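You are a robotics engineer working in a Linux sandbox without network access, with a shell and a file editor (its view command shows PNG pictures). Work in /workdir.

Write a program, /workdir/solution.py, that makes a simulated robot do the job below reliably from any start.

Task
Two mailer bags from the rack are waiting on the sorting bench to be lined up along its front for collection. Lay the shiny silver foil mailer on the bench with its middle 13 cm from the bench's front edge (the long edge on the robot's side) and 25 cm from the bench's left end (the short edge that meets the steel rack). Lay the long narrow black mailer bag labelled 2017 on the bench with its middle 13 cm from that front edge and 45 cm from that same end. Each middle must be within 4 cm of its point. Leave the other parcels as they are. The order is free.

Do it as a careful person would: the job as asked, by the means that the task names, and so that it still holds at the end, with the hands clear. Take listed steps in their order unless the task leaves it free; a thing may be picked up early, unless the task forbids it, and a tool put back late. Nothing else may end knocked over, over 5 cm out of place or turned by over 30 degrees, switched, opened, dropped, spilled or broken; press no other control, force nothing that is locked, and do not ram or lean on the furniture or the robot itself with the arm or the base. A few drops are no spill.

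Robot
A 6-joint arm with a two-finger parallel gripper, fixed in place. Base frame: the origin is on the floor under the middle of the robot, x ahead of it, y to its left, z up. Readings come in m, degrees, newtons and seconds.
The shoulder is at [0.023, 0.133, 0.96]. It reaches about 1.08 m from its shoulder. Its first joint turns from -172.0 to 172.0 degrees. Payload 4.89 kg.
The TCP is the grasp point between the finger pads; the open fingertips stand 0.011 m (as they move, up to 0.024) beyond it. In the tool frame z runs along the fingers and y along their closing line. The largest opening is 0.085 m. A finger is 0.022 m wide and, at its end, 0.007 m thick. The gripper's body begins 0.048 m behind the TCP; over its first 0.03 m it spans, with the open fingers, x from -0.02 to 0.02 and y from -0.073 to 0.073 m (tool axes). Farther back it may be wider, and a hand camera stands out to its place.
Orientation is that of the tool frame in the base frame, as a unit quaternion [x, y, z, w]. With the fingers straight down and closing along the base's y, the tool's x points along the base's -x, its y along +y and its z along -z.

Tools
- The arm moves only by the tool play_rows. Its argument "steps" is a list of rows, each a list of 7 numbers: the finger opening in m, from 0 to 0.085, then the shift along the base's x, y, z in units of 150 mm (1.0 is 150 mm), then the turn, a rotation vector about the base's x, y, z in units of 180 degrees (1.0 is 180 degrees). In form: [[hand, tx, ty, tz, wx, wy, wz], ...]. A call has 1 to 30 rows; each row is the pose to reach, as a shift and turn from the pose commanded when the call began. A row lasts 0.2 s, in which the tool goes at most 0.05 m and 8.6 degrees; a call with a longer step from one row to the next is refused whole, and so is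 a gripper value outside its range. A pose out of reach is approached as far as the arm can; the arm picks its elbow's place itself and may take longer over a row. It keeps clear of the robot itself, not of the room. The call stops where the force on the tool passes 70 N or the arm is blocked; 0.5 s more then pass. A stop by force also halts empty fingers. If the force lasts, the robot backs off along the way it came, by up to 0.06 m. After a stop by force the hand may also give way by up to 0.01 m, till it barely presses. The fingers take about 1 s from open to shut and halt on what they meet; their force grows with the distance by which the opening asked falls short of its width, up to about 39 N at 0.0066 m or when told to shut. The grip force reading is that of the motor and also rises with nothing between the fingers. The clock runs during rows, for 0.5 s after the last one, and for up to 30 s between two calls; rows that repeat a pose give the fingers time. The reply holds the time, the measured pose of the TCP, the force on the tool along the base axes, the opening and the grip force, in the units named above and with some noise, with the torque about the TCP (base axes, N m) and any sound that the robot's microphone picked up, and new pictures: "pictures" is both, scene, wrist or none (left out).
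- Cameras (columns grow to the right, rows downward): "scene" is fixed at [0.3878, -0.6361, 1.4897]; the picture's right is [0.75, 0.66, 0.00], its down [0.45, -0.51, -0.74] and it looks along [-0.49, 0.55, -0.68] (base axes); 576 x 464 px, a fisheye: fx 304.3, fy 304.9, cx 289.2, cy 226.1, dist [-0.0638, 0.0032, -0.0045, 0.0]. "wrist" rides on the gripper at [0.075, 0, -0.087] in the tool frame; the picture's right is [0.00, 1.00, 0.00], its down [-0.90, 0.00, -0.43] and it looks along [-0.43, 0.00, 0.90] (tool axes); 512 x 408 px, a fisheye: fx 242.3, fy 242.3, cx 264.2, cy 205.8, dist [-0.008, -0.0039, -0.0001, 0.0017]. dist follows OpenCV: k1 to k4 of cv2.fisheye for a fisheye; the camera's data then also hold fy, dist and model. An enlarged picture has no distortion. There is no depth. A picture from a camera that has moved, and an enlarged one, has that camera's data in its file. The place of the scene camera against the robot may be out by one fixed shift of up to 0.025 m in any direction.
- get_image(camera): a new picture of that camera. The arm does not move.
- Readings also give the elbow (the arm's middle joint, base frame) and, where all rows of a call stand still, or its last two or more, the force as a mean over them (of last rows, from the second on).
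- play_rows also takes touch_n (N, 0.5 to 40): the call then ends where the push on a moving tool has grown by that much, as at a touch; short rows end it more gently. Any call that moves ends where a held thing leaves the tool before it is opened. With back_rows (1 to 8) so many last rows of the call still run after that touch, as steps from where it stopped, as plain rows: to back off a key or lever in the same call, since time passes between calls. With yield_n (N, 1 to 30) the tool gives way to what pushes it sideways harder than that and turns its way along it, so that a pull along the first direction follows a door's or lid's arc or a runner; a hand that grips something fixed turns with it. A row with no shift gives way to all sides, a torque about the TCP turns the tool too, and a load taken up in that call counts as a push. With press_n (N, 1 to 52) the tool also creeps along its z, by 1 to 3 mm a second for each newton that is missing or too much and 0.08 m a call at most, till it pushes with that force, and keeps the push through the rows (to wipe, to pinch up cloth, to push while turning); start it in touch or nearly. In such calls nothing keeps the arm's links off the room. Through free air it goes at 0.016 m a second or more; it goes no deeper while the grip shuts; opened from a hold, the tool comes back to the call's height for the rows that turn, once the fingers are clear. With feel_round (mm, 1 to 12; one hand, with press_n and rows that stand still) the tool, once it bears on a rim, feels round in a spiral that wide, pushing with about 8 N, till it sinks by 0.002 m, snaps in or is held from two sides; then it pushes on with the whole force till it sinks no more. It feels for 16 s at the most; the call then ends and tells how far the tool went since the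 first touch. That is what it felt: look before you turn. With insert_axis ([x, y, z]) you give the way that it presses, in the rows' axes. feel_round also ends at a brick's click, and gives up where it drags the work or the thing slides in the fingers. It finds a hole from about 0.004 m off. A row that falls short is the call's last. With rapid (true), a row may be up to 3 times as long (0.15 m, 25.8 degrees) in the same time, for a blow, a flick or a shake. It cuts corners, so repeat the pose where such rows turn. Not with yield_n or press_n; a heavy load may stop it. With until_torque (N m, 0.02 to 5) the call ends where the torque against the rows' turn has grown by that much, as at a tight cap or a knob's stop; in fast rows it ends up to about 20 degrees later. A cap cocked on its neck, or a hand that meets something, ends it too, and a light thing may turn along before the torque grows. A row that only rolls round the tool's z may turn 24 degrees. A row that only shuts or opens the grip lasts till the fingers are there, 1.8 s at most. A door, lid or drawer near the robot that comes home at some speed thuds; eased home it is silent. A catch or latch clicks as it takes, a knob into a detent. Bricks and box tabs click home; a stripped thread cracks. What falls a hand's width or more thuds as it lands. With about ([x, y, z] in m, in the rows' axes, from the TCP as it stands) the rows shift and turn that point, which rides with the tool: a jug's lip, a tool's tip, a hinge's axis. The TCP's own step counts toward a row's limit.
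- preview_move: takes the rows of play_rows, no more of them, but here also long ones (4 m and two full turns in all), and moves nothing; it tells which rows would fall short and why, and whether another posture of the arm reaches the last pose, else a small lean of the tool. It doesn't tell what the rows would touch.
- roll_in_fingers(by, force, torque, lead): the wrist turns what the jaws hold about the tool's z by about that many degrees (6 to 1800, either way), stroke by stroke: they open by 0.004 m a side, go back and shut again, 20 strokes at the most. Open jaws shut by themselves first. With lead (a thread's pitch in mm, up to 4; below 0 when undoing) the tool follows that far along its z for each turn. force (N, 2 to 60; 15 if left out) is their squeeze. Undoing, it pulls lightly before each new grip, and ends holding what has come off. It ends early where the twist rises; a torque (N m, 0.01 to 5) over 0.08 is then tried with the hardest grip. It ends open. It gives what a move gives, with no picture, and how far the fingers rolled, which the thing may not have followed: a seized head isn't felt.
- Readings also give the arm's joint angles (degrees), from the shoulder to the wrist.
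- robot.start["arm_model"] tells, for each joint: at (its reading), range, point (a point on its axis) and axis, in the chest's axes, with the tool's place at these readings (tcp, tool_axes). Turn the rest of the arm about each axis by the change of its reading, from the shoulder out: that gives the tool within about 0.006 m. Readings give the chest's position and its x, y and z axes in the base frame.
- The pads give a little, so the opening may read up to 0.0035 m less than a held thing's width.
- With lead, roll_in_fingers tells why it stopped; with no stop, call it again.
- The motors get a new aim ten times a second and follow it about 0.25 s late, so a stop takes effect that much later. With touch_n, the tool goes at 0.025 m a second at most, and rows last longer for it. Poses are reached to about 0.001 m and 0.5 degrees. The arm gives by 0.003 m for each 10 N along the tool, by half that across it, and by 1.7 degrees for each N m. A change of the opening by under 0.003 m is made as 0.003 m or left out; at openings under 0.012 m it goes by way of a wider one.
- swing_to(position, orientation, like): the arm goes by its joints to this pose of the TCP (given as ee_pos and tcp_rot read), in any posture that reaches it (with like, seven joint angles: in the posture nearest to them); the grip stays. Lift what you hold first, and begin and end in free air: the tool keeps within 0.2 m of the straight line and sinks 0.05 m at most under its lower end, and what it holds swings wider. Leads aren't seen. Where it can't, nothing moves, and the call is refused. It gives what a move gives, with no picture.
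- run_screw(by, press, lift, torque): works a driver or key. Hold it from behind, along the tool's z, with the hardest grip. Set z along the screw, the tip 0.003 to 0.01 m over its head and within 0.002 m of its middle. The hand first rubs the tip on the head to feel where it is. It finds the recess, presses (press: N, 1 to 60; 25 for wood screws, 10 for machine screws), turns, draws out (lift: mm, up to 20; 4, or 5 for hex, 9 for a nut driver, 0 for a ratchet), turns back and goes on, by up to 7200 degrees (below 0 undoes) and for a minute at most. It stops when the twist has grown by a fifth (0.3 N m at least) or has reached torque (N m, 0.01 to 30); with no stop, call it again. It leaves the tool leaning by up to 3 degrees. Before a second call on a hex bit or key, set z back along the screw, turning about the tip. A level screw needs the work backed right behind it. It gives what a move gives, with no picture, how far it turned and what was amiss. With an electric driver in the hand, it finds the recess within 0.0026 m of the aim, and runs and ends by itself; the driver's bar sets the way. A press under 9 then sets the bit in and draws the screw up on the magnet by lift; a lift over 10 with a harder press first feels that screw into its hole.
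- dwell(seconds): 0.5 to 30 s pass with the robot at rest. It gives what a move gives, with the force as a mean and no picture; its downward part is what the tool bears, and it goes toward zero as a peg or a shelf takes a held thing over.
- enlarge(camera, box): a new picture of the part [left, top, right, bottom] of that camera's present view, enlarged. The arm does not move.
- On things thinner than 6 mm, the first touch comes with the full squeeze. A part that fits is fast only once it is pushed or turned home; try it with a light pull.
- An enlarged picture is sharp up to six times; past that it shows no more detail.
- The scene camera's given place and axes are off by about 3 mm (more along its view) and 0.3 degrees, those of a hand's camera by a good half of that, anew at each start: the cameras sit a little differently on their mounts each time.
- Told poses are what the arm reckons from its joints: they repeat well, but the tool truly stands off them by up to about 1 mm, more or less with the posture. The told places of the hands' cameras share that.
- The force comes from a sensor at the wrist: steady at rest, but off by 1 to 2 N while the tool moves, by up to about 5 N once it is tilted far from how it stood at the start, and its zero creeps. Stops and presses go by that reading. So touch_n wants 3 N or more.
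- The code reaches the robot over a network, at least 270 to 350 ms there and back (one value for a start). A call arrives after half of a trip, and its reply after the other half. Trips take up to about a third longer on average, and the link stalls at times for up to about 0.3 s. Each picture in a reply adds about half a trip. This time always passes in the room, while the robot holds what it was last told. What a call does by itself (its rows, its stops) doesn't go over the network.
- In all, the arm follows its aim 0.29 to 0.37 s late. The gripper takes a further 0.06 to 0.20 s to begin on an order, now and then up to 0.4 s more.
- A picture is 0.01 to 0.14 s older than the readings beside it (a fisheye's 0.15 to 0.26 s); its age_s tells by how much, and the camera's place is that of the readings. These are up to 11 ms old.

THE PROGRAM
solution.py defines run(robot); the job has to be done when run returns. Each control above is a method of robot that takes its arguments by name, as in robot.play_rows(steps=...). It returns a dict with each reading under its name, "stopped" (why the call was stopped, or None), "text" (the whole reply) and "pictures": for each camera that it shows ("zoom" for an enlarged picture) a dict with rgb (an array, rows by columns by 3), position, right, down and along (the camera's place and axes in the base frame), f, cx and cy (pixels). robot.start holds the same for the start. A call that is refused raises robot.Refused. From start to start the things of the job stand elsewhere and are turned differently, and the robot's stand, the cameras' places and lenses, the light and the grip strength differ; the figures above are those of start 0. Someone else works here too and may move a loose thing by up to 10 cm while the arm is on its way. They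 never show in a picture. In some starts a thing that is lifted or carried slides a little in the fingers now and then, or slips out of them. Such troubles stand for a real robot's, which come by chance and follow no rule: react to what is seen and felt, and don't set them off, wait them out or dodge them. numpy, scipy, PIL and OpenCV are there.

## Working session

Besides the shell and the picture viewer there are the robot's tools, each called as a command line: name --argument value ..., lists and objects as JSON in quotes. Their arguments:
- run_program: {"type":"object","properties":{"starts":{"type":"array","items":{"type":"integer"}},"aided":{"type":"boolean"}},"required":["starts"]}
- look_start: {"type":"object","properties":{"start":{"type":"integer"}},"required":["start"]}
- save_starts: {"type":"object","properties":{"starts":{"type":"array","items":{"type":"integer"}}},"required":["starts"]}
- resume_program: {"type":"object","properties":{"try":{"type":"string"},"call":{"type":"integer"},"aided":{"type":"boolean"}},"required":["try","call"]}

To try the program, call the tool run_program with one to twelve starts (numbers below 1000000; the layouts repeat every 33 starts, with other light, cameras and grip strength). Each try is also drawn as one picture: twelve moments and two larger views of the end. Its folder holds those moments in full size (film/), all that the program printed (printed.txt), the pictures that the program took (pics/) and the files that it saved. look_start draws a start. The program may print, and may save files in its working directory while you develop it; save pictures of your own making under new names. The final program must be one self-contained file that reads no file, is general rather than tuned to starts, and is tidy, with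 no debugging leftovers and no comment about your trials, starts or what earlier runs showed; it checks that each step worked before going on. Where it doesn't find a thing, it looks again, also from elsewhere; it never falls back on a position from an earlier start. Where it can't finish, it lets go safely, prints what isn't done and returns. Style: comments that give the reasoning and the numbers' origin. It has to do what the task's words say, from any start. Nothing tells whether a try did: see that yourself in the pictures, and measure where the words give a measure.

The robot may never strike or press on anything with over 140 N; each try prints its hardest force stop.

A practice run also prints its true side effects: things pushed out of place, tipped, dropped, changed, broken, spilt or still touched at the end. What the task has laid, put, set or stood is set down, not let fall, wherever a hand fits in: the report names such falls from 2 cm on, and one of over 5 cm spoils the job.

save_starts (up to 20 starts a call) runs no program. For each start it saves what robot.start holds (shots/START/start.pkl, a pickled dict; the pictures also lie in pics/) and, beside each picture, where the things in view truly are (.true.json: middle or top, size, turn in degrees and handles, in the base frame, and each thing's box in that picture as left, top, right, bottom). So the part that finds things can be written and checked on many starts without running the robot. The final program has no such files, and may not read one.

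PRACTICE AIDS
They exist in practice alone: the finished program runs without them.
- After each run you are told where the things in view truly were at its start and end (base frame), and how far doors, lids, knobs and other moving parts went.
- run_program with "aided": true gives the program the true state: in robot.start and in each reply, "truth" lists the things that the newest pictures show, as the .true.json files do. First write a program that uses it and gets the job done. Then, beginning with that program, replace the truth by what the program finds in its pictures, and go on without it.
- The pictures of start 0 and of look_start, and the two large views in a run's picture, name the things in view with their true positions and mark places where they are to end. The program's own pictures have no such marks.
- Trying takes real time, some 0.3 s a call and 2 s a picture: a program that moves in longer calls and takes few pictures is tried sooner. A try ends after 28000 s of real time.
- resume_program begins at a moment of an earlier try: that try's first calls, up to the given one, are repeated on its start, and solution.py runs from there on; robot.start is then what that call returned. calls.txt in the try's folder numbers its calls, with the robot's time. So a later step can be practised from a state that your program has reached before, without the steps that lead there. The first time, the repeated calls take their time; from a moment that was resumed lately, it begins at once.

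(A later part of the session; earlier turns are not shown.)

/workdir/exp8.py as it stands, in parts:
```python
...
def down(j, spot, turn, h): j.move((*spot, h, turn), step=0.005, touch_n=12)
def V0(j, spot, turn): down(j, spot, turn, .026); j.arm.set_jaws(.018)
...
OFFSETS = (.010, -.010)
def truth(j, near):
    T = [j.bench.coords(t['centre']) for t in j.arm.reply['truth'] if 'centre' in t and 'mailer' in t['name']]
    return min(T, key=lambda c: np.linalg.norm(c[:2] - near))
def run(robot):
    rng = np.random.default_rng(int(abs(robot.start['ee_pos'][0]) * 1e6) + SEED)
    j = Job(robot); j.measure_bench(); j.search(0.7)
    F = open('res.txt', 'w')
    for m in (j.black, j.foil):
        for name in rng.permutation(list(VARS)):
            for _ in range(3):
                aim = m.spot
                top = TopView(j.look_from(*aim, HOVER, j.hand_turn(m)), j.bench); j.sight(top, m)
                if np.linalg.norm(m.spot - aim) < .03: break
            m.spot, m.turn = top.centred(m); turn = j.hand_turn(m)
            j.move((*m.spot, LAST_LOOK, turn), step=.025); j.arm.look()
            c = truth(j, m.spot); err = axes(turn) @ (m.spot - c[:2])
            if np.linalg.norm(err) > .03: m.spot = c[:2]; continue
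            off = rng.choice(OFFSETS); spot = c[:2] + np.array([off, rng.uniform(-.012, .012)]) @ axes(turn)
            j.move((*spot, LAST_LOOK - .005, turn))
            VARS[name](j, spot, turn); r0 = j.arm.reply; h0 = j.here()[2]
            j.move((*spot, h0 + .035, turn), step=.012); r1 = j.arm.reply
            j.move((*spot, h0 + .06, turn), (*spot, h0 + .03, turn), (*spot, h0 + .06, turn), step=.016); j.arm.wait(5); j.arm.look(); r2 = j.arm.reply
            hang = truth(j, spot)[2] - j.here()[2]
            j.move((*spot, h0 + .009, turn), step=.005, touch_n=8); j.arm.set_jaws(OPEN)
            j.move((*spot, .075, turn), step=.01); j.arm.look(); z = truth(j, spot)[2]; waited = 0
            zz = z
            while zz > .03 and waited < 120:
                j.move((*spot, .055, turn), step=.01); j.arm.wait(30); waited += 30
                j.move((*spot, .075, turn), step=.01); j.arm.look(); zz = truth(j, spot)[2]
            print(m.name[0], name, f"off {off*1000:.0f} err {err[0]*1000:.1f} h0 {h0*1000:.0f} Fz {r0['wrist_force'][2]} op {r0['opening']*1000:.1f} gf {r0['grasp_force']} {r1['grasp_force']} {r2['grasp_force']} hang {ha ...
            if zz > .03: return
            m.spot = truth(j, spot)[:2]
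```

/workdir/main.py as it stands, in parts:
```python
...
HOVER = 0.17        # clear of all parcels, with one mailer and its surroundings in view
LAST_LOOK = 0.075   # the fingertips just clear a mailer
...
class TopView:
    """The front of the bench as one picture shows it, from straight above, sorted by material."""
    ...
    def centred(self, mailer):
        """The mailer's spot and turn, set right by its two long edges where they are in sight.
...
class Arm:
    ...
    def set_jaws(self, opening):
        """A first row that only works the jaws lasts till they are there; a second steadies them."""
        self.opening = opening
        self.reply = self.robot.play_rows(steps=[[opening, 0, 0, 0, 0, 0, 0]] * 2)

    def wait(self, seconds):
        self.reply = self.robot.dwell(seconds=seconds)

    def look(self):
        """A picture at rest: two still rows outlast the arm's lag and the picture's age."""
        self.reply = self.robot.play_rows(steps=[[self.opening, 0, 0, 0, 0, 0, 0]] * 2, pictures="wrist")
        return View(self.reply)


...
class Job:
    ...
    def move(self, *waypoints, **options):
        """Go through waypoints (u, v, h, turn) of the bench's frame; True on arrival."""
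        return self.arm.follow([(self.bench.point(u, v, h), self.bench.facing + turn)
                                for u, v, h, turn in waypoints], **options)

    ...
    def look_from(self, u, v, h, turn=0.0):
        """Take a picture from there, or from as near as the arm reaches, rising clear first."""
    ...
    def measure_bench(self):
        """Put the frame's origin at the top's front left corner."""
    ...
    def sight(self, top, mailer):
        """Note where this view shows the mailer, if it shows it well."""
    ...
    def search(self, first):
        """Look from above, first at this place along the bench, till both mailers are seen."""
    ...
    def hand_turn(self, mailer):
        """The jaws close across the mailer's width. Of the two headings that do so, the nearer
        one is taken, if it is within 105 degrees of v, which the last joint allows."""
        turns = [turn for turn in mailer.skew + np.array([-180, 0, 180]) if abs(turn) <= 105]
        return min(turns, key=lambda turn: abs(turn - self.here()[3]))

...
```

```bash
cd /workdir; cat runs/028_*/res.txt | sort
```

```text
b V0 off -10 err -0.2 h0 26 Fz 2.6 op 19.0 gf 5.5 6.2 5.4 hang -24 z 13 ok 0
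b V0 off -10 err -3.5 h0 31 Fz 9.0 op 21.2 gf 11.7 8.5 6.3 hang -23 z 13 ok 0
b V0 off -10 err 0.0 h0 28 Fz 3.7 op 19.5 gf 7.0 6.0 5.6 hang -20 z 16 ok 0
b V0 off -10 err 0.3 h0 33 Fz 13.5 op 22.8 gf 15.8 7.9 9.2 hang -22 z 60 SNAG 60
b V0 off 10 err -3.7 h0 30 Fz 8.5 op 20.3 gf 7.8 5.1 4.1 hang -24 z 16 ok 0
b V0 off 10 err -6.5 h0 29 Fz 6.6 op 20.9 gf 6.2 4.9 4.7 hang -21 z 16 ok 0
b V0 off 10 err 0.5 h0 27 Fz 3.1 op 19.9 gf 8.1 7.3 6.3 hang -18 z 15 ok 0
b V0 off 10 err 0.6 h0 30 Fz 8.7 op 19.8 gf 8.7 4.8 4.4 hang -23 z 17 ok 0
b V0 off 10 err 3.4 h0 28 Fz 3.8 op 19.1 gf 6.8 5.5 5.4 hang -20 z 14 ok 0
b V0 off 10 err 3.7 h0 30 Fz 7.0 op 19.5 gf 6.0 5.0 5.1 hang -20 z 17 ok 0
b V1 off -10 err -0.4 h0 39 Fz 0.7 op 13.9 gf 6.5 6.5 4.8 hang -29 z 14 ok 0
b V1 off -10 err -1.2 h0 38 Fz 3.6 op 14.4 gf 11.7 10.6 10.3 hang -23 z 62 SNAG 90
b V1 off -10 err -3.5 h0 39 Fz 4.4 op 15.6 gf 18.1 16.5 8.3 hang -25 z 57 SNAG 30
b V1 off -10 err -3.7 h0 40 Fz -1.0 op 14.3 gf 7.2 7.4 6.4 hang -27 z 16 ok 0
b V1 off -10 err 0.0 h0 40 Fz 0.6 op 13.6 gf 6.7 6.5 7.2 hang -25 z 20 ok 0
b V1 off -10 err 1.9 h0 40 Fz 1.3 op 12.9 gf 5.3 5.4 4.5 hang -30 z 14 ok 0
b V1 off -10 err 6.2 h0 39 Fz 0.8 op 11.6 gf 5.5 5.8 6.6 hang -26 z 14 ok 0
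b V1 off 10 err -2.0 h0 39 Fz 3.6 op 15.1 gf 3.1 4.2 5.0 hang -29 z 17 ok 0
b V1 off 10 err -5.4 h0 39 Fz 1.5 op 13.7 gf 5.3 2.7 2.8 hang -29 z 16 ok 0
b V1 off 10 err 0.2 h0 39 Fz -0.7 op 13.1 gf 7.3 3.5 3.4 hang -30 z 17 ok 0
b V2 off -10 err -1.3 h0 34 Fz 8.1 op 17.9 gf 15.1 12.9 8.3 hang -25 z 65 SNAG 120
b V2 off -10 err 2.5 h0 34 Fz 2.7 op 15.9 gf 4.7 4.1 3.9 hang -28 z 14 ok 0
b V2 off -10 err 2.6 h0 34 Fz 1.0 op 15.6 gf 5.9 5.5 5.9 hang -22 z 16 ok 0
b V2 off -10 err 4.7 h0 34 Fz 1.8 op 16.3 gf 7.4 4.4 4.6 hang -24 z 17 ok 0
b V2 off -10 err 5.9 h0 34 Fz 3.3 op 16.3 gf 7.1 7.7 8.5 hang -22 z 20 ok 0
b V2 off 10 err -1.6 h0 34 Fz 2.6 op 16.0 gf 4.9 4.6 4.8 hang -27 z 16 ok 0
b V2 off 10 err -1.7 h0 35 Fz 0.7 op 17.7 gf 7.4 6.7 6.5 hang -28 z 14 ok 0
b V2 off 10 err -3.7 h0 33 Fz 3.4 op 16.0 gf 6.6 5.8 5.1 hang -26 z 13 ok 0
b V2 off 10 err -3.9 h0 35 Fz 3.7 op 16.7 gf 5.2 2.3 2.3 hang -28 z 16 ok 0
b V2 off 10 err 1.7 h0 34 Fz 1.7 op 16.5 gf 8.3 7.5 7.4 hang -24 z 16 ok 0
b V2 off 10 err 2.1 h0 34 Fz 0.7 op 14.5 gf 7.3 4.7 5.9 hang -23 z 17 ok 0
b V3 off -10 err 0.6 h0 34 Fz 3.1 op 13.9 gf 5.7 4.8 1.9 hang -36 z 15 ok 0
b V3 off -10 err 0.9 h0 34 Fz 3.1 op 14.3 gf 5.5 5.3 3.3 hang -26 z 13 ok 0
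b V3 off -10 err 1.4 h0 33 Fz 1.0 op 14.4 gf 8.1 7.7 6.8 hang -26 z 16 ok 0
b V3 off -10 err 1.6 h0 37 Fz 8.1 op 16.1 gf 18.0 12.9 14.2 hang -25 z 62 SNAG 120
b V3 off -10 err 2.2 h0 33 Fz 2.1 op 14.8 gf 7.1 8.1 7.8 hang -24 z 15 ok 0
b V3 off -10 err 4.8 h0 33 Fz 2.5 op 14.7 gf 7.3 6.8 1.9 hang -28 z 17 ok 0
b V3 off 10 err -1.2 h0 34 Fz 3.3 op 14.5 gf 6.7 6.6 6.0 hang -21 z 17 ok 0
b V3 off 10 err -2.6 h0 36 Fz 4.4 op 15.2 gf 6.0 4.4 3.2 hang -34 z 16 ok 0
b V3 off 10 err 5.1 h0 34 Fz 2.4 op 15.1 gf 9.4 8.3 8.3 hang -22 z 21 ok 0
s V0 off -10 err -0.3 h0 30 Fz 8.5 op 19.5 gf 4.9 3.3 3.0 hang -20 z 16 ok 0
s V0 off -10 err -0.4 h0 30 Fz 7.7 op 19.1 gf 4.8 3.3 3.5 hang -16 z 16 ok 0
s V0 off -10 err -5.6 h0 28 Fz 4.6 op 17.7 gf 5.7 3.2 2.7 hang -26 z 12 ok 0
s V0 off -10 err 1.3 h0 29 Fz 4.1 op 20.1 gf 7.6 5.9 6.0 hang -16 z 15 ok 0
s V0 off -10 err 4.5 h0 30 Fz 7.3 op 18.7 gf 5.6 4.5 3.9 hang -22 z 14 ok 0
s V0 off 10 err 2.5 h0 29 Fz 4.3 op 20.3 gf 6.3 4.8 3.9 hang -21 z 12 ok 0
s V0 off 10 err 2.7 h0 30 Fz 6.9 op 19.5 gf 7.1 2.1 5.4 hang -20 z 16 ok 0
s V0 off 10 err 3.8 h0 28 Fz 5.4 op 19.1 gf 5.0 5.1 3.9 hang -20 z 13 ok 0
s V1 off -10 err -1.8 h0 40 Fz 0.4 op 10.7 gf 6.4 2.9 1.4 hang -35 z 16 ok 0
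s V1 off -10 err -4.1 h0 39 Fz 6.7 op 18.7 gf 19.1 15.1 13.5 hang -26 z 65 SNAG 120
s V1 off -10 err 0.3 h0 41 Fz 2.6 op 12.8 gf 3.3 2.2 2.5 hang -25 z 16 ok 0
s V1 off -10 err 0.9 h0 40 Fz 1.2 op 10.4 gf 4.5 3.8 2.7 hang -26 z 14 ok 0
s V1 off 10 err -4.0 h0 39 Fz 1.5 op 11.6 gf 3.6 1.6 0.0 hang -87 z 11 ok 0
s V1 off 10 err 0.1 h0 39 Fz 1.6 op 13.6 gf 4.1 3.1 2.3 hang -33 z 12 ok 0
s V1 off 10 err 0.1 h0 40 Fz 0.3 op 13.2 gf 6.7 4.5 4.6 hang -25 z 15 ok 0
s V1 off 10 err 2.4 h0 40 Fz 1.7 op 12.5 gf 3.7 3.7 3.2 hang -27 z 15 ok 0
s V1 off 10 err 3.4 h0 40 Fz 0.0 op 13.1 gf 4.6 4.7 4.4 hang -26 z 16 ok 0
s V2 off -10 err -3.9 h0 33 Fz 2.7 op 16.3 gf 6.2 5.8 6.1 hang -23 z 12 ok 0
s V2 off -10 err 0.2 h0 35 Fz 2.9 op 16.5 gf 5.2 3.7 3.0 hang -21 z 16 ok 0
s V2 off -10 err 1.1 h0 35 Fz 2.2 op 16.8 gf 7.1 5.2 4.6 hang -20 z 16 ok 0
s V2 off -10 err 3.0 h0 35 Fz 3.1 op 17.3 gf 7.8 5.6 4.1 hang -21 z 17 ok 0
s V2 off -10 err 3.1 h0 34 Fz 2.3 op 14.5 gf 5.6 5.4 4.6 hang -21 z 13 ok 0
s V2 off 10 err -1.9 h0 34 Fz 0.2 op 15.5 gf 5.4 3.1 3.4 hang -25 z 16 ok 0
s V2 off 10 err 1.2 h0 35 Fz 1.9 op 13.6 gf 3.3 2.3 1.7 hang -27 z 12 ok 0
s V2 off 10 err 4.0 h0 35 Fz 3.4 op 16.4 gf 5.8 5.2 2.4 hang -27 z 14 ok 0
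s V3 off -10 err -6.3 h0 35 Fz 5.2 op 14.5 gf 8.7 2.6 2.7 hang -26 z 16 ok 0
s V3 off -10 err 2.8 h0 34 Fz 4.5 op 13.7 gf 4.2 3.1 3.2 hang -25 z 15 ok 0
s V3 off -10 err 3.1 h0 35 Fz 4.2 op 13.4 gf 2.3 1.5 1.7 hang -22 z 16 ok 0
s V3 off -10 err 5.0 h0 35 Fz 2.8 op 13.6 gf 4.0 3.9 3.1 hang -24 z 13 ok 0
s V3 off 10 err -0.2 h0 39 Fz 11.4 op 16.3 gf 14.9 8.6 9.2 hang -26 z 71 SNAG 120
s V3 off 10 err -0.5 h0 35 Fz 4.3 op 13.2 gf 5.2 0.4 0.0 hang -55 z 14 ok 0
s V3 off 10 err -1.4 h0 35 Fz 3.4 op 14.7 gf 6.5 5.1 1.6 hang -27 z 15 ok 0
s V3 off 10 err -4.4 h0 34 Fz 4.1 op 13.6 gf 6.1 4.3 4.2 hang -22 z 13 ok 0
s V3 off 10 err 1.4 h0 34 Fz 3.6 op 13.9 gf 2.8 2.4 2.0 hang -28 z 12 ok 0
```

```bash
cd /workdir && python3 - <<'EOF'
s=open('exp8.py').read()
a=s.index("def V0("); b=s.index("def truth(")
s=s[:a]+'''PROF = []
def steps(j, spot, turn, limit):
    j.arm.wait(.5); r = j.arm.reply; f0 = r['mean force'][2]
    down(j, spot, turn, .026); PROF.clear()
    for op in (.085, .072, .060, .050, .041, .033, .027, .022, .018):
        j.arm.set_jaws(op); r = j.arm.reply
        PROF.append(f"{r['grasp_force']:.1f}/{r['mean force'][2] - f0:.0f}")
        if r['grasp_force'] > limit: break
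VARS = dict(A=lambda *a: steps(*a, 99), B=lambda *a: steps(*a, 3.5), C=lambda *a: steps(*a, 3.5), D=lambda *a: steps(*a, 99))
OFFSETS = (.013, -.013)
'''+s[b:]
s=s.replace("'SNAG' if z > .03 else 'ok', waited,","'SNAG' if z > .03 else 'ok', waited, *PROF,")
open('exp9.py','w').write(s)
EOF
(cat main.py; echo "SEED=1"; cat exp9.py) > solution.py
```

```text
(no output)
```

run_program --starts '[2,5,6,8,9,10,12,15,18,19,20,21]' --aided true

```text
start 2: the program ran to its end; ended at 213 s after 51 calls; force stops 0; side effects: mailer is still touched; picture: runs/029_start2/film.png
truly, at the start (base frame, m): foil mailer middle [0.76, 0.307, 0.799], turned 28.0 degrees; sorting bench front top [0.788, 0.293, 0.78], turned -45.0 degrees; mailer bag middle [0.65, 0.433, 0.805], turned 45.0 degrees
truly, at the end (base frame, m): foil mailer middle [0.76, 0.307, 0.799], turned 28.0 degrees; sorting bench front top [0.788, 0.293, 0.78], turned -45.0 degrees; mailer bag middle [0.611, 0.49, 0.839]; mailer bag middle [0.757, 0.702, 0.807], turned -45.0 degrees; mailer bag middle [0.598, 0.833, 0.809], turned -45.0 degrees; parcel box middle [0.972, 0.442, 0.815], turned -39.0 degrees

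start 5: the program ran to its end; ended at 429 s after 191 calls; force stops 0; side effects: none; picture: runs/029_start5/film.png
truly, at the start (base frame, m): foil mailer middle [0.877, 0.297, 0.799], turned -35.0 degrees; sorting bench front top [0.859, 0.293, 0.78], turned -45.0 degrees; mailer bag middle [0.721, 0.433, 0.805], turned 45.0 degrees
truly, at the end (base frame, m): foil mailer middle [0.911, 0.307, 0.794]; sorting bench front top [0.859, 0.293, 0.78], turned -45.0 degrees; mailer bag middle [0.758, 0.419, 0.796]; parcel box middle [1.043, 0.442, 0.815], turned -39.0 degrees; parcel box middle [1.149, 0.35, 0.81], turned -49.0 degrees; mailer bag middle [0.828, 0.702, 0.807], turned -45.0 degrees; flat kitchen scale middle [1.266, 0.587, 0.789], turned -45.0 degrees
truly, parts that move: flat kitchen scale tare button slides from 0 (shut) to 2 (open) mm: -0 at the start, -0 to -0 on the way, -0 at the end

start 6: the program ran to its end; ended at 322 s after 165 calls; force stops 0; side effects: none; picture: runs/029_start6/film.png
truly, at the start (base frame, m): foil mailer middle [0.844, 0.286, 0.799], turned 142.0 degrees; sorting bench front top [0.859, 0.294, 0.78], turned -45.0 degrees; mailer bag middle [0.721, 0.434, 0.805], turned 45.0 degrees
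truly, at the end (base frame, m): foil mailer middle [0.847, 0.288, 0.794]; sorting bench front top [0.859, 0.294, 0.78], turned -45.0 degrees; mailer bag middle [0.784, 0.469, 0.796]; parcel box middle [1.043, 0.442, 0.815], turned -39.0 degrees; parcel box middle [1.149, 0.35, 0.81], turned -49.0 degrees; mailer bag middle [0.828, 0.702, 0.807], turned -45.0 degrees; flat kitchen scale tare button middle [1.244, 0.488, 0.799], slid to -0.0 (shut 0.0, open 0.002)
truly, parts that move: flat kitchen scale tare button slides from 0 (shut) to 2 (open) mm: -0 at the start, -0 to -0 on the way, -0 at the end

start 8: the program ran to its end; ended at 216 s after 51 calls; force stops 0; side effects: mailer is still touched; picture: runs/029_start8/film.png
truly, at the start (base frame, m): foil mailer middle [0.793, 0.298, 0.799], turned 45.0 degrees; sorting bench front top [0.788, 0.293, 0.78], turned -45.0 degrees; mailer bag middle [0.652, 0.457, 0.805], turned 44.0 degrees
truly, at the end (base frame, m): foil mailer middle [0.815, 0.295, 0.799], turned 54.0 degrees; sorting bench front top [0.788, 0.293, 0.78], turned -45.0 degrees; mailer bag middle [0.726, 0.384, 0.84]; parcel box middle [0.972, 0.442, 0.815], turned -39.0 degrees; mailer bag middle [0.757, 0.702, 0.807], turned -45.0 degrees; parcel box middle [1.078, 0.35, 0.81], turned -49.0 degrees; mailer bag middle [0.598, 0.833, 0.809], turned -45.0 degrees

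start 9: the program ran to its end; ended at 371 s after 190 calls; force stops 0; side effects: none; picture: runs/029_start9/film.png
truly, at the start (base frame, m): foil mailer middle [0.828, 0.263, 0.799], turned 45.0 degrees; sorting bench front top [0.824, 0.258, 0.78], turned -45.0 degrees; mailer bag middle [0.673, 0.412, 0.805], turned 143.0 degrees
truly, at the end (base frame, m): foil mailer middle [0.829, 0.285, 0.794]; sorting bench front top [0.824, 0.258, 0.78], turned -45.0 degrees; mailer bag middle [0.657, 0.44, 0.796]; parcel box middle [1.008, 0.407, 0.815], turned -39.0 degrees; parcel box middle [1.114, 0.315, 0.81], turned -49.0 degrees; mailer bag middle [0.793, 0.667, 0.807], turned -45.0 degrees

start 10: the program ran to its end; ended at 337 s after 167 calls; force stops 0; side effects: none; picture: runs/029_start10/film.png
truly, at the start (base frame, m): foil mailer middle [0.76, 0.304, 0.799], turned -141.0 degrees; sorting bench front top [0.788, 0.294, 0.78], turned -45.0 degrees; mailer bag middle [0.643, 0.45, 0.805], turned 50.0 degrees
truly, at the end (base frame, m): foil mailer middle [0.733, 0.287, 0.795]; sorting bench front top [0.788, 0.294, 0.78], turned -45.0 degrees; mailer bag middle [0.57, 0.477, 0.796]; parcel box middle [0.972, 0.442, 0.815], turned -39.0 degrees; parcel box middle [1.078, 0.35, 0.81], turned -49.0 degrees; mailer bag middle [0.757, 0.702, 0.807], turned -45.0 degrees

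start 12: the program ran to its end; ended at 331 s after 113 calls; force stops 0; side effects: mailer is still touched; picture: runs/029_start12/film.png
truly, at the start (base frame, m): foil mailer middle [0.813, 0.333, 0.799], turned 33.0 degrees; sorting bench front top [0.824, 0.329, 0.78], turned -45.0 degrees; mailer bag middle [0.686, 0.469, 0.805], turned 45.0 degrees
truly, at the end (base frame, m): foil mailer middle [0.825, 0.325, 0.837]; mailer bag middle [0.62, 0.519, 0.796]; parcel box middle [1.008, 0.477, 0.815], turned -39.0 degrees; parcel box middle [1.114, 0.385, 0.81], turned -49.0 degrees; mailer bag middle [0.793, 0.737, 0.807], turned -45.0 degrees

start 15: the program ran to its end; ended at 193 s after 42 calls; force stops 0; side effects: mailer is still touched; picture: runs/029_start15/film.png
truly, at the start (base frame, m): foil mailer middle [0.867, 0.38, 0.799], turned 31.0 degrees; mailer bag middle [0.721, 0.504, 0.805], turned 45.0 degrees
truly, at the end (base frame, m): foil mailer middle [0.867, 0.38, 0.799], turned 31.0 degrees; sorting bench front top [0.859, 0.364, 0.78], turned -45.0 degrees; mailer bag middle [0.739, 0.5, 0.826]; mailer bag middle [0.828, 0.773, 0.807], turned -45.0 degrees; parcel box middle [1.043, 0.513, 0.815], turned -39.0 degrees; mailer bag middle [0.668, 0.903, 0.809], turned -45.0 degrees; parcel box middle [1.149, 0.421, 0.81], turned -49.0 degrees

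start 18: the program ran to its end; ended at 346 s after 173 calls; force stops 0; side effects: none; picture: runs/029_start18/film.png
truly, at the start (base frame, m): foil mailer middle [0.807, 0.34, 0.799], turned 52.0 degrees; mailer bag middle [0.686, 0.469, 0.805], turned 45.0 degrees
truly, at the end (base frame, m): foil mailer middle [0.798, 0.341, 0.795]; sorting bench front top [0.824, 0.329, 0.78], turned -45.0 degrees; mailer bag middle [0.712, 0.424, 0.796]; parcel box middle [1.008, 0.477, 0.815], turned -39.0 degrees; parcel box middle [1.114, 0.385, 0.81], turned -49.0 degrees; mailer bag middle [0.793, 0.737, 0.807], turned -45.0 degrees

start 19: the program ran to its end; ended at 207 s after 48 calls; force stops 0; side effects: mailer is still touched; picture: runs/029_start19/film.png
truly, at the start (base frame, m): foil mailer middle [0.827, 0.282, 0.799], turned 133.0 degrees; sorting bench front top [0.824, 0.258, 0.78], turned -45.0 degrees; mailer bag middle [0.686, 0.398, 0.805], turned 45.0 degrees
truly, at the end (base frame, m): foil mailer middle [0.827, 0.282, 0.799], turned 133.0 degrees; sorting bench front top [0.824, 0.258, 0.78], turned -45.0 degrees; mailer bag middle [0.707, 0.378, 0.862]; mailer bag middle [0.793, 0.667, 0.807], turned -45.0 degrees; parcel box middle [1.008, 0.407, 0.815], turned -39.0 degrees; mailer bag middle [0.633, 0.797, 0.809], turned -45.0 degrees

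start 20: the program ran to its end; ended at 366 s after 188 calls; force stops 0; side effects: none; picture: runs/029_start20/film.png
truly, at the start (base frame, m): foil mailer middle [0.794, 0.281, 0.799], turned 152.0 degrees; sorting bench front top [0.788, 0.293, 0.78], turned -45.0 degrees; mailer bag middle [0.65, 0.433, 0.805], turned 45.0 degrees
truly, at the end (base frame, m): foil mailer middle [0.791, 0.278, 0.794]; sorting bench front top [0.788, 0.293, 0.78], turned -45.0 degrees; mailer bag middle [0.656, 0.435, 0.796]; parcel box middle [0.972, 0.442, 0.815], turned -39.0 degrees; parcel box middle [1.078, 0.35, 0.81], turned -49.0 degrees; mailer bag middle [0.757, 0.702, 0.807], turned -45.0 degrees
truly, parts that move: flat kitchen scale tare button slides from 0 (shut) to 2 (open) mm: -0 at the start, -0 to -0 on the way, -0 at the end

start 21: the program ran to its end; ended at 558 s after 208 calls; force stops 0; side effects: none; picture: runs/029_start21/film.png
truly, at the start (base frame, m): foil mailer middle [0.864, 0.298, 0.799], turned 45.0 degrees; sorting bench front top [0.859, 0.293, 0.78], turned -45.0 degrees; mailer bag middle [0.709, 0.428, 0.805], turned 90.0 degrees
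truly, at the end (base frame, m): foil mailer middle [0.903, 0.29, 0.794]; sorting bench front top [0.859, 0.293, 0.78], turned -45.0 degrees; mailer bag middle [0.731, 0.412, 0.796]; parcel box middle [1.043, 0.442, 0.815], turned -39.0 degrees; parcel box middle [1.149, 0.35, 0.81], turned -49.0 degrees; flat kitchen scale tare button middle [1.244, 0.487, 0.799], slid to -0.0 (shut 0.0, open 0.002); mailer bag middle [0.828, 0.702, 0.807], turned -45.0 degrees
truly, parts that move: flat kitchen scale tare button slides from 0 (shut) to 2 (open) mm: -0 at the start, -0 to -0 on the way, -0 at the end
```

```bash
cd /workdir; cat runs/029_*/res.txt | sed 's/ C / B /; s/ D / A /' | awk '{ $5="";$6="";$7="";$8="";$9="";$10=""; print}' | tr -s ' ' | sort
```

```text
b A off -13 op 17.6 gf 7.0 5.5 5.0 hang -24 z 18 ok 0 1.0/1 1.5/1 3.4/4 3.8/5 5.1/6 6.4/7 3.3/9 3.5/9 7.0/8
b A off -13 op 18.3 gf 3.8 2.8 1.3 hang -31 z 13 ok 0 0.1/2 1.8/3 1.5/3 1.9/4 3.3/4 4.5/4 4.3/4 3.1/4 3.8/5
b A off -13 op 18.3 gf 6.1 5.2 5.9 hang -25 z 13 ok 0 0.5/3 2.0/4 2.9/4 3.6/4 5.0/5 5.3/5 6.0/5 3.9/5 6.1/4
b A off -13 op 19.2 gf 6.9 4.8 1.5 hang -32 z 16 ok 0 1.1/3 1.9/4 3.0/5 4.9/6 5.6/6 2.5/7 5.8/7 4.8/9 6.9/8
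b A off -13 op 19.7 gf 8.1 6.0 5.9 hang -22 z 12 ok 0 0.0/0 0.1/1 2.1/1 3.4/2 4.1/3 4.7/4 5.2/4 6.7/5 8.1/5
b A off -13 op 20.0 gf 7.3 5.1 5.1 hang -23 z 17 ok 0 0.0/1 0.6/2 1.4/3 2.4/4 3.6/5 2.0/6 4.7/6 6.2/6 7.3/6
b A off -13 op 20.3 gf 9.9 8.4 10.1 hang -19 z 61 SNAG 30 0.7/5 3.0/6 4.5/6 5.0/7 7.3/7 8.3/8 12.9/10 7.9/9 9.9/10
b A off -13 op 20.4 gf 10.6 8.5 7.8 hang -21 z 59 SNAG 120 0.7/5 3.1/6 4.9/6 5.5/7 7.0/8 7.2/9 3.4/9 6.3/10 10.6/10
b A off -13 op 20.5 gf 10.0 7.7 8.4 hang -16 z 71 SNAG 120 0.1/1 2.8/2 3.8/3 4.9/4 7.2/6 7.4/7 7.1/7 4.9/7 10.0/7
b A off -13 op 20.5 gf 7.6 5.6 4.6 hang -27 z 17 ok 0 1.0/3 2.6/5 4.1/6 4.3/6 5.6/7 6.4/8 5.9/8 6.3/8 7.6/8
b A off -13 op 20.9 gf 7.5 5.7 5.1 hang -26 z 17 ok 0 0.1/2 2.2/3 3.0/5 4.3/6 6.3/7 6.7/8 5.3/8 7.0/7 7.5/7
b A off -13 op 23.5 gf 14.2 11.0 10.7 hang -22 z 67 SNAG 120 1.1/5 4.0/7 5.1/8 5.2/10 8.6/10 9.6/10 12.1/11 12.6/11 14.2/10
b A off 13 op 18.7 gf 3.5 3.0 3.4 hang -23 z 18 ok 0 1.1/3 1.9/4 3.0/4 3.8/5 4.4/6 1.1/6 4.3/7 5.2/6 3.5/7
b A off 13 op 19.0 gf 5.9 5.0 4.1 hang -23 z 12 ok 0 0.0/1 1.5/2 1.8/3 3.3/4 4.0/4 5.2/4 3.5/5 4.8/4 5.9/4
b A off 13 op 19.6 gf 7.6 4.3 4.5 hang -22 z 20 ok 0 2.4/4 2.0/5 3.1/6 4.0/6 4.8/7 6.2/9 5.5/9 5.3/9 7.6/10
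b A off 13 op 20.5 gf 7.4 4.7 4.5 hang -22 z 17 ok 0 1.3/4 2.4/6 3.1/7 3.1/7 4.2/7 5.4/8 6.1/8 6.4/9 7.4/9
b B off -13 op 39.4 gf 3.7 2.3 2.2 hang -24 z 12 ok 0 0.1/-0 0.8/0 0.9/1 1.6/2 3.7/2
b B off -13 op 40.0 gf 3.6 1.8 0.1 hang -75 z 13 ok 0 0.7/3 1.8/3 2.8/4 3.3/5 3.6/5
b B off -13 op 41.3 gf 4.6 1.0 0.1 hang -71 z 18 ok 0 1.0/2 1.7/3 2.7/4 3.1/5 4.6/5
b B off -13 op 50.8 gf 4.4 1.9 1.2 hang -31 z 18 ok 0 1.2/3 2.9/4 3.0/5 4.4/5
b B off -13 op 59.2 gf 4.0 1.9 1.6 hang -22 z 20 ok 0 0.3/2 1.7/2 4.0/3
b B off -13 op 59.5 gf 5.0 2.6 1.1 hang -26 z 47 SNAG 120 0.7/4 3.4/5 5.0/6
b B off -13 op 61.2 gf 3.7 2.2 0.8 hang -29 z 16 ok 0 1.2/3 2.1/3 3.7/4
b B off -13 op 61.9 gf 5.1 2.4 0.8 hang -21 z 17 ok 0 0.1/5 2.3/5 5.1/6
b B off 13 op 41.1 gf 4.0 1.7 1.6 hang -30 z 16 ok 0 1.7/4 2.1/5 2.6/4 3.5/5 4.0/6
b B off 13 op 41.7 gf 4.6 1.8 0.8 hang -28 z 20 ok 0 0.5/4 2.3/5 2.4/5 3.2/6 4.6/8
b B off 13 op 42.0 gf 4.6 0.9 0.0 hang -72 z 17 ok 0 0.6/3 2.0/4 2.4/4 3.5/5 4.6/6
b B off 13 op 42.5 gf 4.9 2.8 2.6 hang -22 z 17 ok 0 0.3/2 1.0/2 2.9/3 3.2/4 4.9/5
b B off 13 op 49.3 gf 3.7 1.7 1.7 hang -30 z 13 ok 0 0.1/-0 0.5/0 1.8/1 3.7/2
b B off 13 op 50.4 gf 4.3 1.1 0.0 hang -49 z 18 ok 0 1.6/5 2.0/5 3.3/6 4.3/5
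b B off 13 op 50.7 gf 4.1 1.8 1.2 hang -25 z 18 ok 0 0.6/3 2.4/3 3.4/5 4.1/6
b B off 13 op 51.3 gf 4.0 2.1 0.6 hang -34 z 12 ok 0 0.5/4 2.2/4 3.1/4 4.0/5
s A off -13 op 18.3 gf 5.0 4.7 4.1 hang -24 z 14 ok 0 0.7/1 1.1/2 2.5/3 3.1/5 5.0/5 5.4/6 3.7/7 6.9/7 5.0/8
s A off -13 op 18.4 gf 3.5 2.4 2.2 hang -23 z 11 ok 0 1.2/3 1.9/3 2.7/4 3.8/4 3.0/5 4.3/4 4.4/4 2.7/4 3.5/5
s A off -13 op 18.4 gf 3.7 3.2 3.2 hang -21 z 11 ok 0 0.1/0 0.6/1 1.2/2 2.3/2 2.9/3 4.0/3 5.2/4 5.4/4 3.7/4
s A off -13 op 18.5 gf 5.1 3.5 3.6 hang -22 z 17 ok 0 1.1/5 2.8/4 1.8/5 3.0/5 3.7/6 4.7/6 5.1/7 3.1/8 5.1/7
s A off -13 op 19.6 gf 5.9 4.0 3.3 hang -23 z 15 ok 0 0.0/3 2.4/4 1.1/4 3.1/5 4.4/6 4.7/7 2.5/8 4.3/8 5.9/8
s A off -13 op 19.6 gf 6.5 5.3 4.5 hang -20 z 16 ok 0 0.1/1 0.3/1 1.6/2 3.1/3 4.5/4 4.1/5 5.6/6 5.6/6 6.5/6
s A off -13 op 19.6 gf 8.4 4.3 3.9 hang -21 z 18 ok 0 1.2/5 2.5/6 3.2/6 4.0/7 5.0/9 5.4/10 6.5/11 5.3/11 8.4/11
s A off -13 op 22.9 gf 10.8 5.3 5.6 hang -21 z 59 SNAG 120 0.1/2 1.7/3 2.3/5 5.2/7 7.6/8 10.1/8 15.2/9 13.5/10 10.8/11
s A off 13 op 16.8 gf 3.4 2.6 2.4 hang -21 z 12 ok 0 0.2/2 2.4/3 2.5/3 2.8/4 3.8/4 3.6/4 4.6/4 5.4/4 3.4/5
s A off 13 op 17.5 gf 3.7 3.1 3.6 hang -19 z 15 ok 0 0.3/2 1.9/3 2.5/4 3.4/4 4.6/5 5.3/5 2.5/5 4.5/5 3.7/6
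s A off 13 op 18.3 gf 5.3 3.2 2.8 hang -21 z 12 ok 0 0.4/1 0.8/2 1.3/2 2.3/3 2.9/3 3.5/3 4.9/3 4.3/3 5.3/4
s A off 13 op 18.5 gf 3.4 2.4 2.4 hang -23 z 17 ok 0 0.9/3 1.8/4 3.4/5 3.3/5 4.7/7 5.5/8 5.3/9 3.6/10 3.4/11
s A off 13 op 19.6 gf 7.8 5.5 3.6 hang -21 z 18 ok 0 0.5/2 2.0/3 5.0/5 5.9/7 6.2/9 7.3/10 5.0/11 6.2/11 7.8/12
s A off 13 op 20.0 gf 6.9 5.4 5.1 hang -23 z 15 ok 0 0.1/2 1.3/2 2.5/3 3.3/5 4.3/5 5.8/6 2.7/7 6.1/7 6.9/7
s B off -13 op 32.4 gf 4.0 2.5 2.1 hang -22 z 15 ok 0 1.0/2 1.6/2 1.4/3 2.9/4 3.0/5 4.0/6
s B off -13 op 32.8 gf 4.7 3.2 3.3 hang -20 z 15 ok 0 0.4/1 0.8/2 1.6/3 3.2/4 1.1/5 4.7/6
s B off -13 op 41.2 gf 3.8 3.1 2.5 hang -18 z 15 ok 0 0.2/1 0.6/2 2.0/3 3.2/4 3.8/5
s B off -13 op 41.2 gf 3.9 0.7 1.2 hang -34 z 11 ok 0 0.4/1 1.3/2 2.6/3 3.3/3 3.9/3
s B off -13 op 41.3 gf 5.0 2.5 2.5 hang -21 z 14 ok 0 0.3/1 0.8/2 2.7/3 3.5/4 5.0/4
s B off -13 op 41.6 gf 3.6 2.1 2.2 hang -20 z 16 ok 0 0.4/1 1.4/2 2.0/3 3.1/4 3.6/5
s B off -13 op 43.1 gf 4.1 0.9 1.0 hang -29 z 15 ok 0 0.5/2 1.5/3 2.4/3 2.5/4 4.1/5
s B off -13 op 50.0 gf 3.6 0.8 0.3 hang -24 z 18 ok 0 0.1/1 0.8/2 2.0/3 3.6/5
s B off -13 op 50.4 gf 5.2 2.7 2.3 hang -18 z 61 SNAG 120 1.8/3 2.5/4 3.5/5 5.2/6
s B off -13 op 50.8 gf 3.7 2.1 1.5 hang -18 z 18 ok 0 0.2/1 0.6/1 2.3/3 3.7/5
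s B off -13 op 58.9 gf 3.8 0.6 0.1 hang -71 z 13 ok 0 0.8/4 2.2/4 3.8/5
s B off 13 op 39.7 gf 3.7 2.0 1.7 hang -22 z 11 ok 0 0.3/1 0.1/1 1.8/2 2.8/3 3.7/3
s B off 13 op 40.1 gf 3.6 1.3 1.6 hang -30 z 10 ok 0 0.0/1 0.7/1 2.2/2 2.7/2 3.6/3
s B off 13 op 42.2 gf 4.2 2.6 2.1 hang -20 z 10 ok 0 0.1/-0 0.5/-0 2.2/1 2.5/2 4.2/3
s B off 13 op 52.0 gf 4.1 1.5 0.8 hang -20 z 14 ok 0 0.8/3 2.5/4 1.9/4 4.1/5
```

```bash
cd /workdir && cat > exp10.py <<'EOF'

import pickle
def run(robot):
    j = Job(robot); j.measure_bench(); j.search(0.7); rec = []
    def keep(tag, m):
        rec.append((tag, m.shiny, m.spot.copy(), m.turn, {k: v for k, v in j.arm.reply.items() if k != 'text'}))
    for m in (j.foil, j.black):
        for _ in range(3):
            aim = m.spot
            top = TopView(j.look_from(*aim, HOVER, j.hand_turn(m)), j.bench); j.sight(top, m)
            if np.linalg.norm(m.spot - aim) < .03: break
        keep('hover', m)
        m.spot, m.turn = top.centred(m); turn = j.hand_turn(m)
        for h in (.12, LAST_LOOK):
            j.move((*m.spot, h, turn), step=.025); j.arm.look(); keep(f'h{h*1000:.0f}', m)
    pickle.dump((j.bench.origin, j.bench.inward, rec), open('rec.pkl', 'wb'))
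EOF
cat main.py exp10.py > solution.py
```

```text
(no output)
```

run_program --starts '[0,1,2,3,4,5,6,7,8,9,10,11]' --aided true

```text
start 0: the program ran to its end; ended at 39 s after 19 calls; force stops 0; side effects: none; picture: runs/030_start0/film.png
truly, at the start (base frame, m): foil mailer middle [0.915, 0.354, 0.799], turned 133.0 degrees; sorting bench front top [0.894, 0.329, 0.78], turned -45.0 degrees; mailer bag middle [0.756, 0.469, 0.805], turned 45.0 degrees
truly, at the end (base frame, m): foil mailer middle [0.915, 0.354, 0.799], turned 133.0 degrees; sorting bench front top [0.894, 0.329, 0.78], turned -45.0 degrees; mailer bag middle [0.756, 0.469, 0.805], turned 45.0 degrees; mailer bag middle [0.863, 0.737, 0.807], turned -45.0 degrees; parcel box middle [1.078, 0.477, 0.815], turned -39.0 degrees; mailer bag middle [0.704, 0.868, 0.809], turned -45.0 degrees; parcel box middle [1.184, 0.385, 0.81], turned -49.0 degrees
truly, parts that move: flat kitchen scale tare button slides from 0 (shut) to 2 (open) mm: -0 at the start, -0 to -0 on the way, -0 at the end

start 1: the program ran to its end; ended at 39 s after 19 calls; force stops 0; side effects: none; picture: runs/030_start1/film.png
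truly, at the start (base frame, m): foil mailer middle [0.908, 0.358, 0.799], turned 147.0 degrees; sorting bench front top [0.894, 0.329, 0.78], turned -45.0 degrees; mailer bag middle [0.756, 0.469, 0.805], turned 45.0 degrees
truly, at the end (base frame, m): foil mailer middle [0.911, 0.275, 0.799], turned 148.0 degrees; sorting bench front top [0.894, 0.329, 0.78], turned -45.0 degrees; mailer bag middle [0.756, 0.469, 0.805], turned 45.0 degrees; mailer bag middle [0.863, 0.737, 0.807], turned -45.0 degrees; parcel box middle [1.078, 0.477, 0.815], turned -39.0 degrees; mailer bag middle [0.704, 0.868, 0.809], turned -45.0 degrees; parcel box middle [1.184, 0.385, 0.81], turned -49.0 degrees
truly, parts that move: flat kitchen scale tare button slides from 0 (shut) to 2 (open) mm: -0 at the start, -0 to -0 on the way, -0 at the end

start 2: the program ran to its end; ended at 34 s after 19 calls; force stops 0; side effects: none; picture: runs/030_start2/film.png
truly, at the start (base frame, m): foil mailer middle [0.76, 0.307, 0.799], turned 28.0 degrees; sorting bench front top [0.788, 0.293, 0.78], turned -45.0 degrees; mailer bag middle [0.65, 0.433, 0.805], turned 45.0 degrees
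truly, at the end (base frame, m): foil mailer middle [0.76, 0.307, 0.799], turned 28.0 degrees; sorting bench front top [0.788, 0.293, 0.78], turned -45.0 degrees; mailer bag middle [0.65, 0.433, 0.805], turned 45.0 degrees; mailer bag middle [0.757, 0.702, 0.807], turned -45.0 degrees; parcel box middle [0.972, 0.442, 0.815], turned -39.0 degrees; mailer bag middle [0.598, 0.833, 0.809], turned -45.0 degrees; parcel box middle [1.078, 0.35, 0.81], turned -49.0 degrees

start 3: the program ran to its end; ended at 40 s after 21 calls; force stops 0; side effects: none; picture: runs/030_start3/film.png
truly, at the start (base frame, m): foil mailer middle [0.914, 0.326, 0.799], turned 180.0 degrees; sorting bench front top [0.894, 0.329, 0.78], turned -45.0 degrees; mailer bag middle [0.756, 0.469, 0.805], turned 45.0 degrees
truly, at the end (base frame, m): foil mailer middle [0.914, 0.326, 0.799], turned 180.0 degrees; sorting bench front top [0.894, 0.329, 0.78], turned -45.0 degrees; mailer bag middle [0.756, 0.469, 0.805], turned 45.0 degrees; mailer bag middle [0.863, 0.737, 0.807], turned -45.0 degrees; parcel box middle [1.078, 0.477, 0.815], turned -39.0 degrees; mailer bag middle [0.704, 0.868, 0.809], turned -45.0 degrees; parcel box middle [1.184, 0.385, 0.81], turned -49.0 degrees
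truly, parts that move: flat kitchen scale tare button slides from 0 (shut) to 2 (open) mm: -0 at the start, -0 to -0 on the way, -0 at the end

start 4: the program ran to its end; ended at 43 s after 21 calls; force stops 0; side effects: none; picture: runs/030_start4/film.png
truly, at the start (base frame, m): foil mailer middle [0.934, 0.378, 0.799], turned 143.0 degrees; sorting bench front top [0.894, 0.329, 0.78], turned -45.0 degrees; mailer bag middle [0.756, 0.469, 0.805], turned 45.0 degrees
truly, at the end (base frame, m): foil mailer middle [0.934, 0.378, 0.799], turned 143.0 degrees; sorting bench front top [0.894, 0.329, 0.78], turned -45.0 degrees; mailer bag middle [0.756, 0.469, 0.805], turned 45.0 degrees; mailer bag middle [0.863, 0.737, 0.807], turned -45.0 degrees; parcel box middle [1.078, 0.477, 0.815], turned -39.0 degrees; mailer bag middle [0.704, 0.868, 0.809], turned -45.0 degrees; parcel box middle [1.184, 0.385, 0.81], turned -49.0 degrees
truly, parts that move: flat kitchen scale tare button slides from 0 (shut) to 2 (open) mm: -0 at the start, -0 to -0 on the way, -0 at the end

start 5: the program ran to its end; ended at 38 s after 19 calls; force stops 0; side effects: none; picture: runs/030_start5/film.png
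truly, at the start (base frame, m): foil mailer middle [0.877, 0.297, 0.799], turned -35.0 degrees; sorting bench front top [0.859, 0.293, 0.78], turned -45.0 degrees; mailer bag middle [0.721, 0.433, 0.805], turned 45.0 degrees
truly, at the end (base frame, m): foil mailer middle [0.877, 0.297, 0.799], turned -35.0 degrees; sorting bench front top [0.859, 0.293, 0.78], turned -45.0 degrees; mailer bag middle [0.688, 0.471, 0.805], turned 44.0 degrees; mailer bag middle [0.828, 0.702, 0.807], turned -45.0 degrees; parcel box middle [1.043, 0.442, 0.815], turned -39.0 degrees; mailer bag middle [0.668, 0.833, 0.809], turned -45.0 degrees; parcel box middle [1.149, 0.35, 0.81], turned -49.0 degrees
truly, parts that move: flat kitchen scale tare button slides from 0 (shut) to 2 (open) mm: -0 at the start, -0 to -0 on the way, -0 at the end

start 6: the program ran to its end; ended at 36 s after 19 calls; force stops 0; side effects: none; picture: runs/030_start6/film.png
truly, at the start (base frame, m): foil mailer middle [0.844, 0.286, 0.799], turned 142.0 degrees; sorting bench front top [0.859, 0.294, 0.78], turned -45.0 degrees; mailer bag middle [0.721, 0.434, 0.805], turned 45.0 degrees
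truly, at the end (base frame, m): foil mailer middle [0.844, 0.286, 0.799], turned 142.0 degrees; sorting bench front top [0.859, 0.294, 0.78], turned -45.0 degrees; mailer bag middle [0.721, 0.434, 0.805], turned 45.0 degrees; mailer bag middle [0.828, 0.702, 0.807], turned -45.0 degrees; parcel box middle [1.043, 0.442, 0.815], turned -39.0 degrees; mailer bag middle [0.668, 0.833, 0.809], turned -45.0 degrees; parcel box middle [1.149, 0.35, 0.81], turned -49.0 degrees
truly, parts that move: flat kitchen scale tare button slides from 0 (shut) to 2 (open) mm: -0 at the start, -0 to -0 on the way, -0 at the end

start 7: the program ran to its end; ended at 36 s after 19 calls; force stops 0; side effects: none; picture: runs/030_start7/film.png
truly, at the start (base frame, m): foil mailer middle [0.899, 0.333, 0.799], turned 45.0 degrees; sorting bench front top [0.894, 0.329, 0.78], turned -45.0 degrees; mailer bag middle [0.751, 0.499, 0.805], turned 140.0 degrees
truly, at the end (base frame, m): foil mailer middle [0.899, 0.333, 0.799], turned 45.0 degrees; sorting bench front top [0.894, 0.329, 0.78], turned -45.0 degrees; mailer bag middle [0.751, 0.499, 0.805], turned 140.0 degrees; mailer bag middle [0.863, 0.737, 0.807], turned -45.0 degrees; parcel box middle [1.078, 0.477, 0.815], turned -39.0 degrees; mailer bag middle [0.704, 0.868, 0.809], turned -45.0 degrees

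start 8: the program ran to its end; ended at 40 s after 19 calls; force stops 0; side effects: none; picture: runs/030_start8/film.png
truly, at the start (base frame, m): foil mailer middle [0.793, 0.298, 0.799], turned 45.0 degrees; sorting bench front top [0.788, 0.293, 0.78], turned -45.0 degrees; mailer bag middle [0.652, 0.457, 0.805], turned 44.0 degrees
truly, at the end (base frame, m): foil mailer middle [0.793, 0.298, 0.799], turned 45.0 degrees; sorting bench front top [0.788, 0.293, 0.78], turned -45.0 degrees; mailer bag middle [0.652, 0.457, 0.805], turned 44.0 degrees; mailer bag middle [0.757, 0.702, 0.807], turned -45.0 degrees; parcel box middle [0.972, 0.442, 0.815], turned -39.0 degrees; mailer bag middle [0.598, 0.833, 0.809], turned -45.0 degrees; parcel box middle [1.078, 0.35, 0.81], turned -49.0 degrees

start 9: the program ran to its end; ended at 38 s after 21 calls; force stops 0; side effects: none; picture: runs/030_start9/film.png
truly, at the start (base frame, m): foil mailer middle [0.828, 0.263, 0.799], turned 45.0 degrees; sorting bench front top [0.824, 0.258, 0.78], turned -45.0 degrees; mailer bag middle [0.673, 0.412, 0.805], turned 143.0 degrees
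truly, at the end (base frame, m): foil mailer middle [0.846, 0.202, 0.799], turned 44.0 degrees; mailer bag middle [0.673, 0.412, 0.805], turned 143.0 degrees; mailer bag middle [0.793, 0.667, 0.807], turned -45.0 degrees; parcel box middle [1.008, 0.407, 0.815], turned -39.0 degrees; mailer bag middle [0.633, 0.797, 0.809], turned -45.0 degrees

start 10: the program ran to its end; ended at 36 s after 19 calls; force stops 0; side effects: none; picture: runs/030_start10/film.png
truly, at the start (base frame, m): foil mailer middle [0.76, 0.304, 0.799], turned -141.0 degrees; sorting bench front top [0.788, 0.294, 0.78], turned -45.0 degrees; mailer bag middle [0.643, 0.45, 0.805], turned 50.0 degrees
truly, at the end (base frame, m): foil mailer middle [0.76, 0.304, 0.799], turned -141.0 degrees; sorting bench front top [0.788, 0.294, 0.78], turned -45.0 degrees; mailer bag middle [0.643, 0.45, 0.805], turned 50.0 degrees; mailer bag middle [0.757, 0.702, 0.807], turned -45.0 degrees; parcel box middle [0.972, 0.442, 0.815], turned -39.0 degrees; mailer bag middle [0.597, 0.833, 0.809], turned -45.0 degrees

start 11: the program ran to its end; ended at 36 s after 19 calls; force stops 0; side effects: none; picture: runs/030_start11/film.png
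truly, at the start (base frame, m): foil mailer middle [0.864, 0.298, 0.799], turned 45.0 degrees; sorting bench front top [0.859, 0.293, 0.78], turned -45.0 degrees; mailer bag middle [0.684, 0.437, 0.805], turned 138.0 degrees
truly, at the end (base frame, m): foil mailer middle [0.864, 0.298, 0.799], turned 45.0 degrees; sorting bench front top [0.859, 0.293, 0.78], turned -45.0 degrees; mailer bag middle [0.684, 0.437, 0.805], turned 138.0 degrees; mailer bag middle [0.828, 0.702, 0.807], turned -45.0 degrees; parcel box middle [1.043, 0.442, 0.815], turned -39.0 degrees; mailer bag middle [0.668, 0.833, 0.809], turned -45.0 degrees
```

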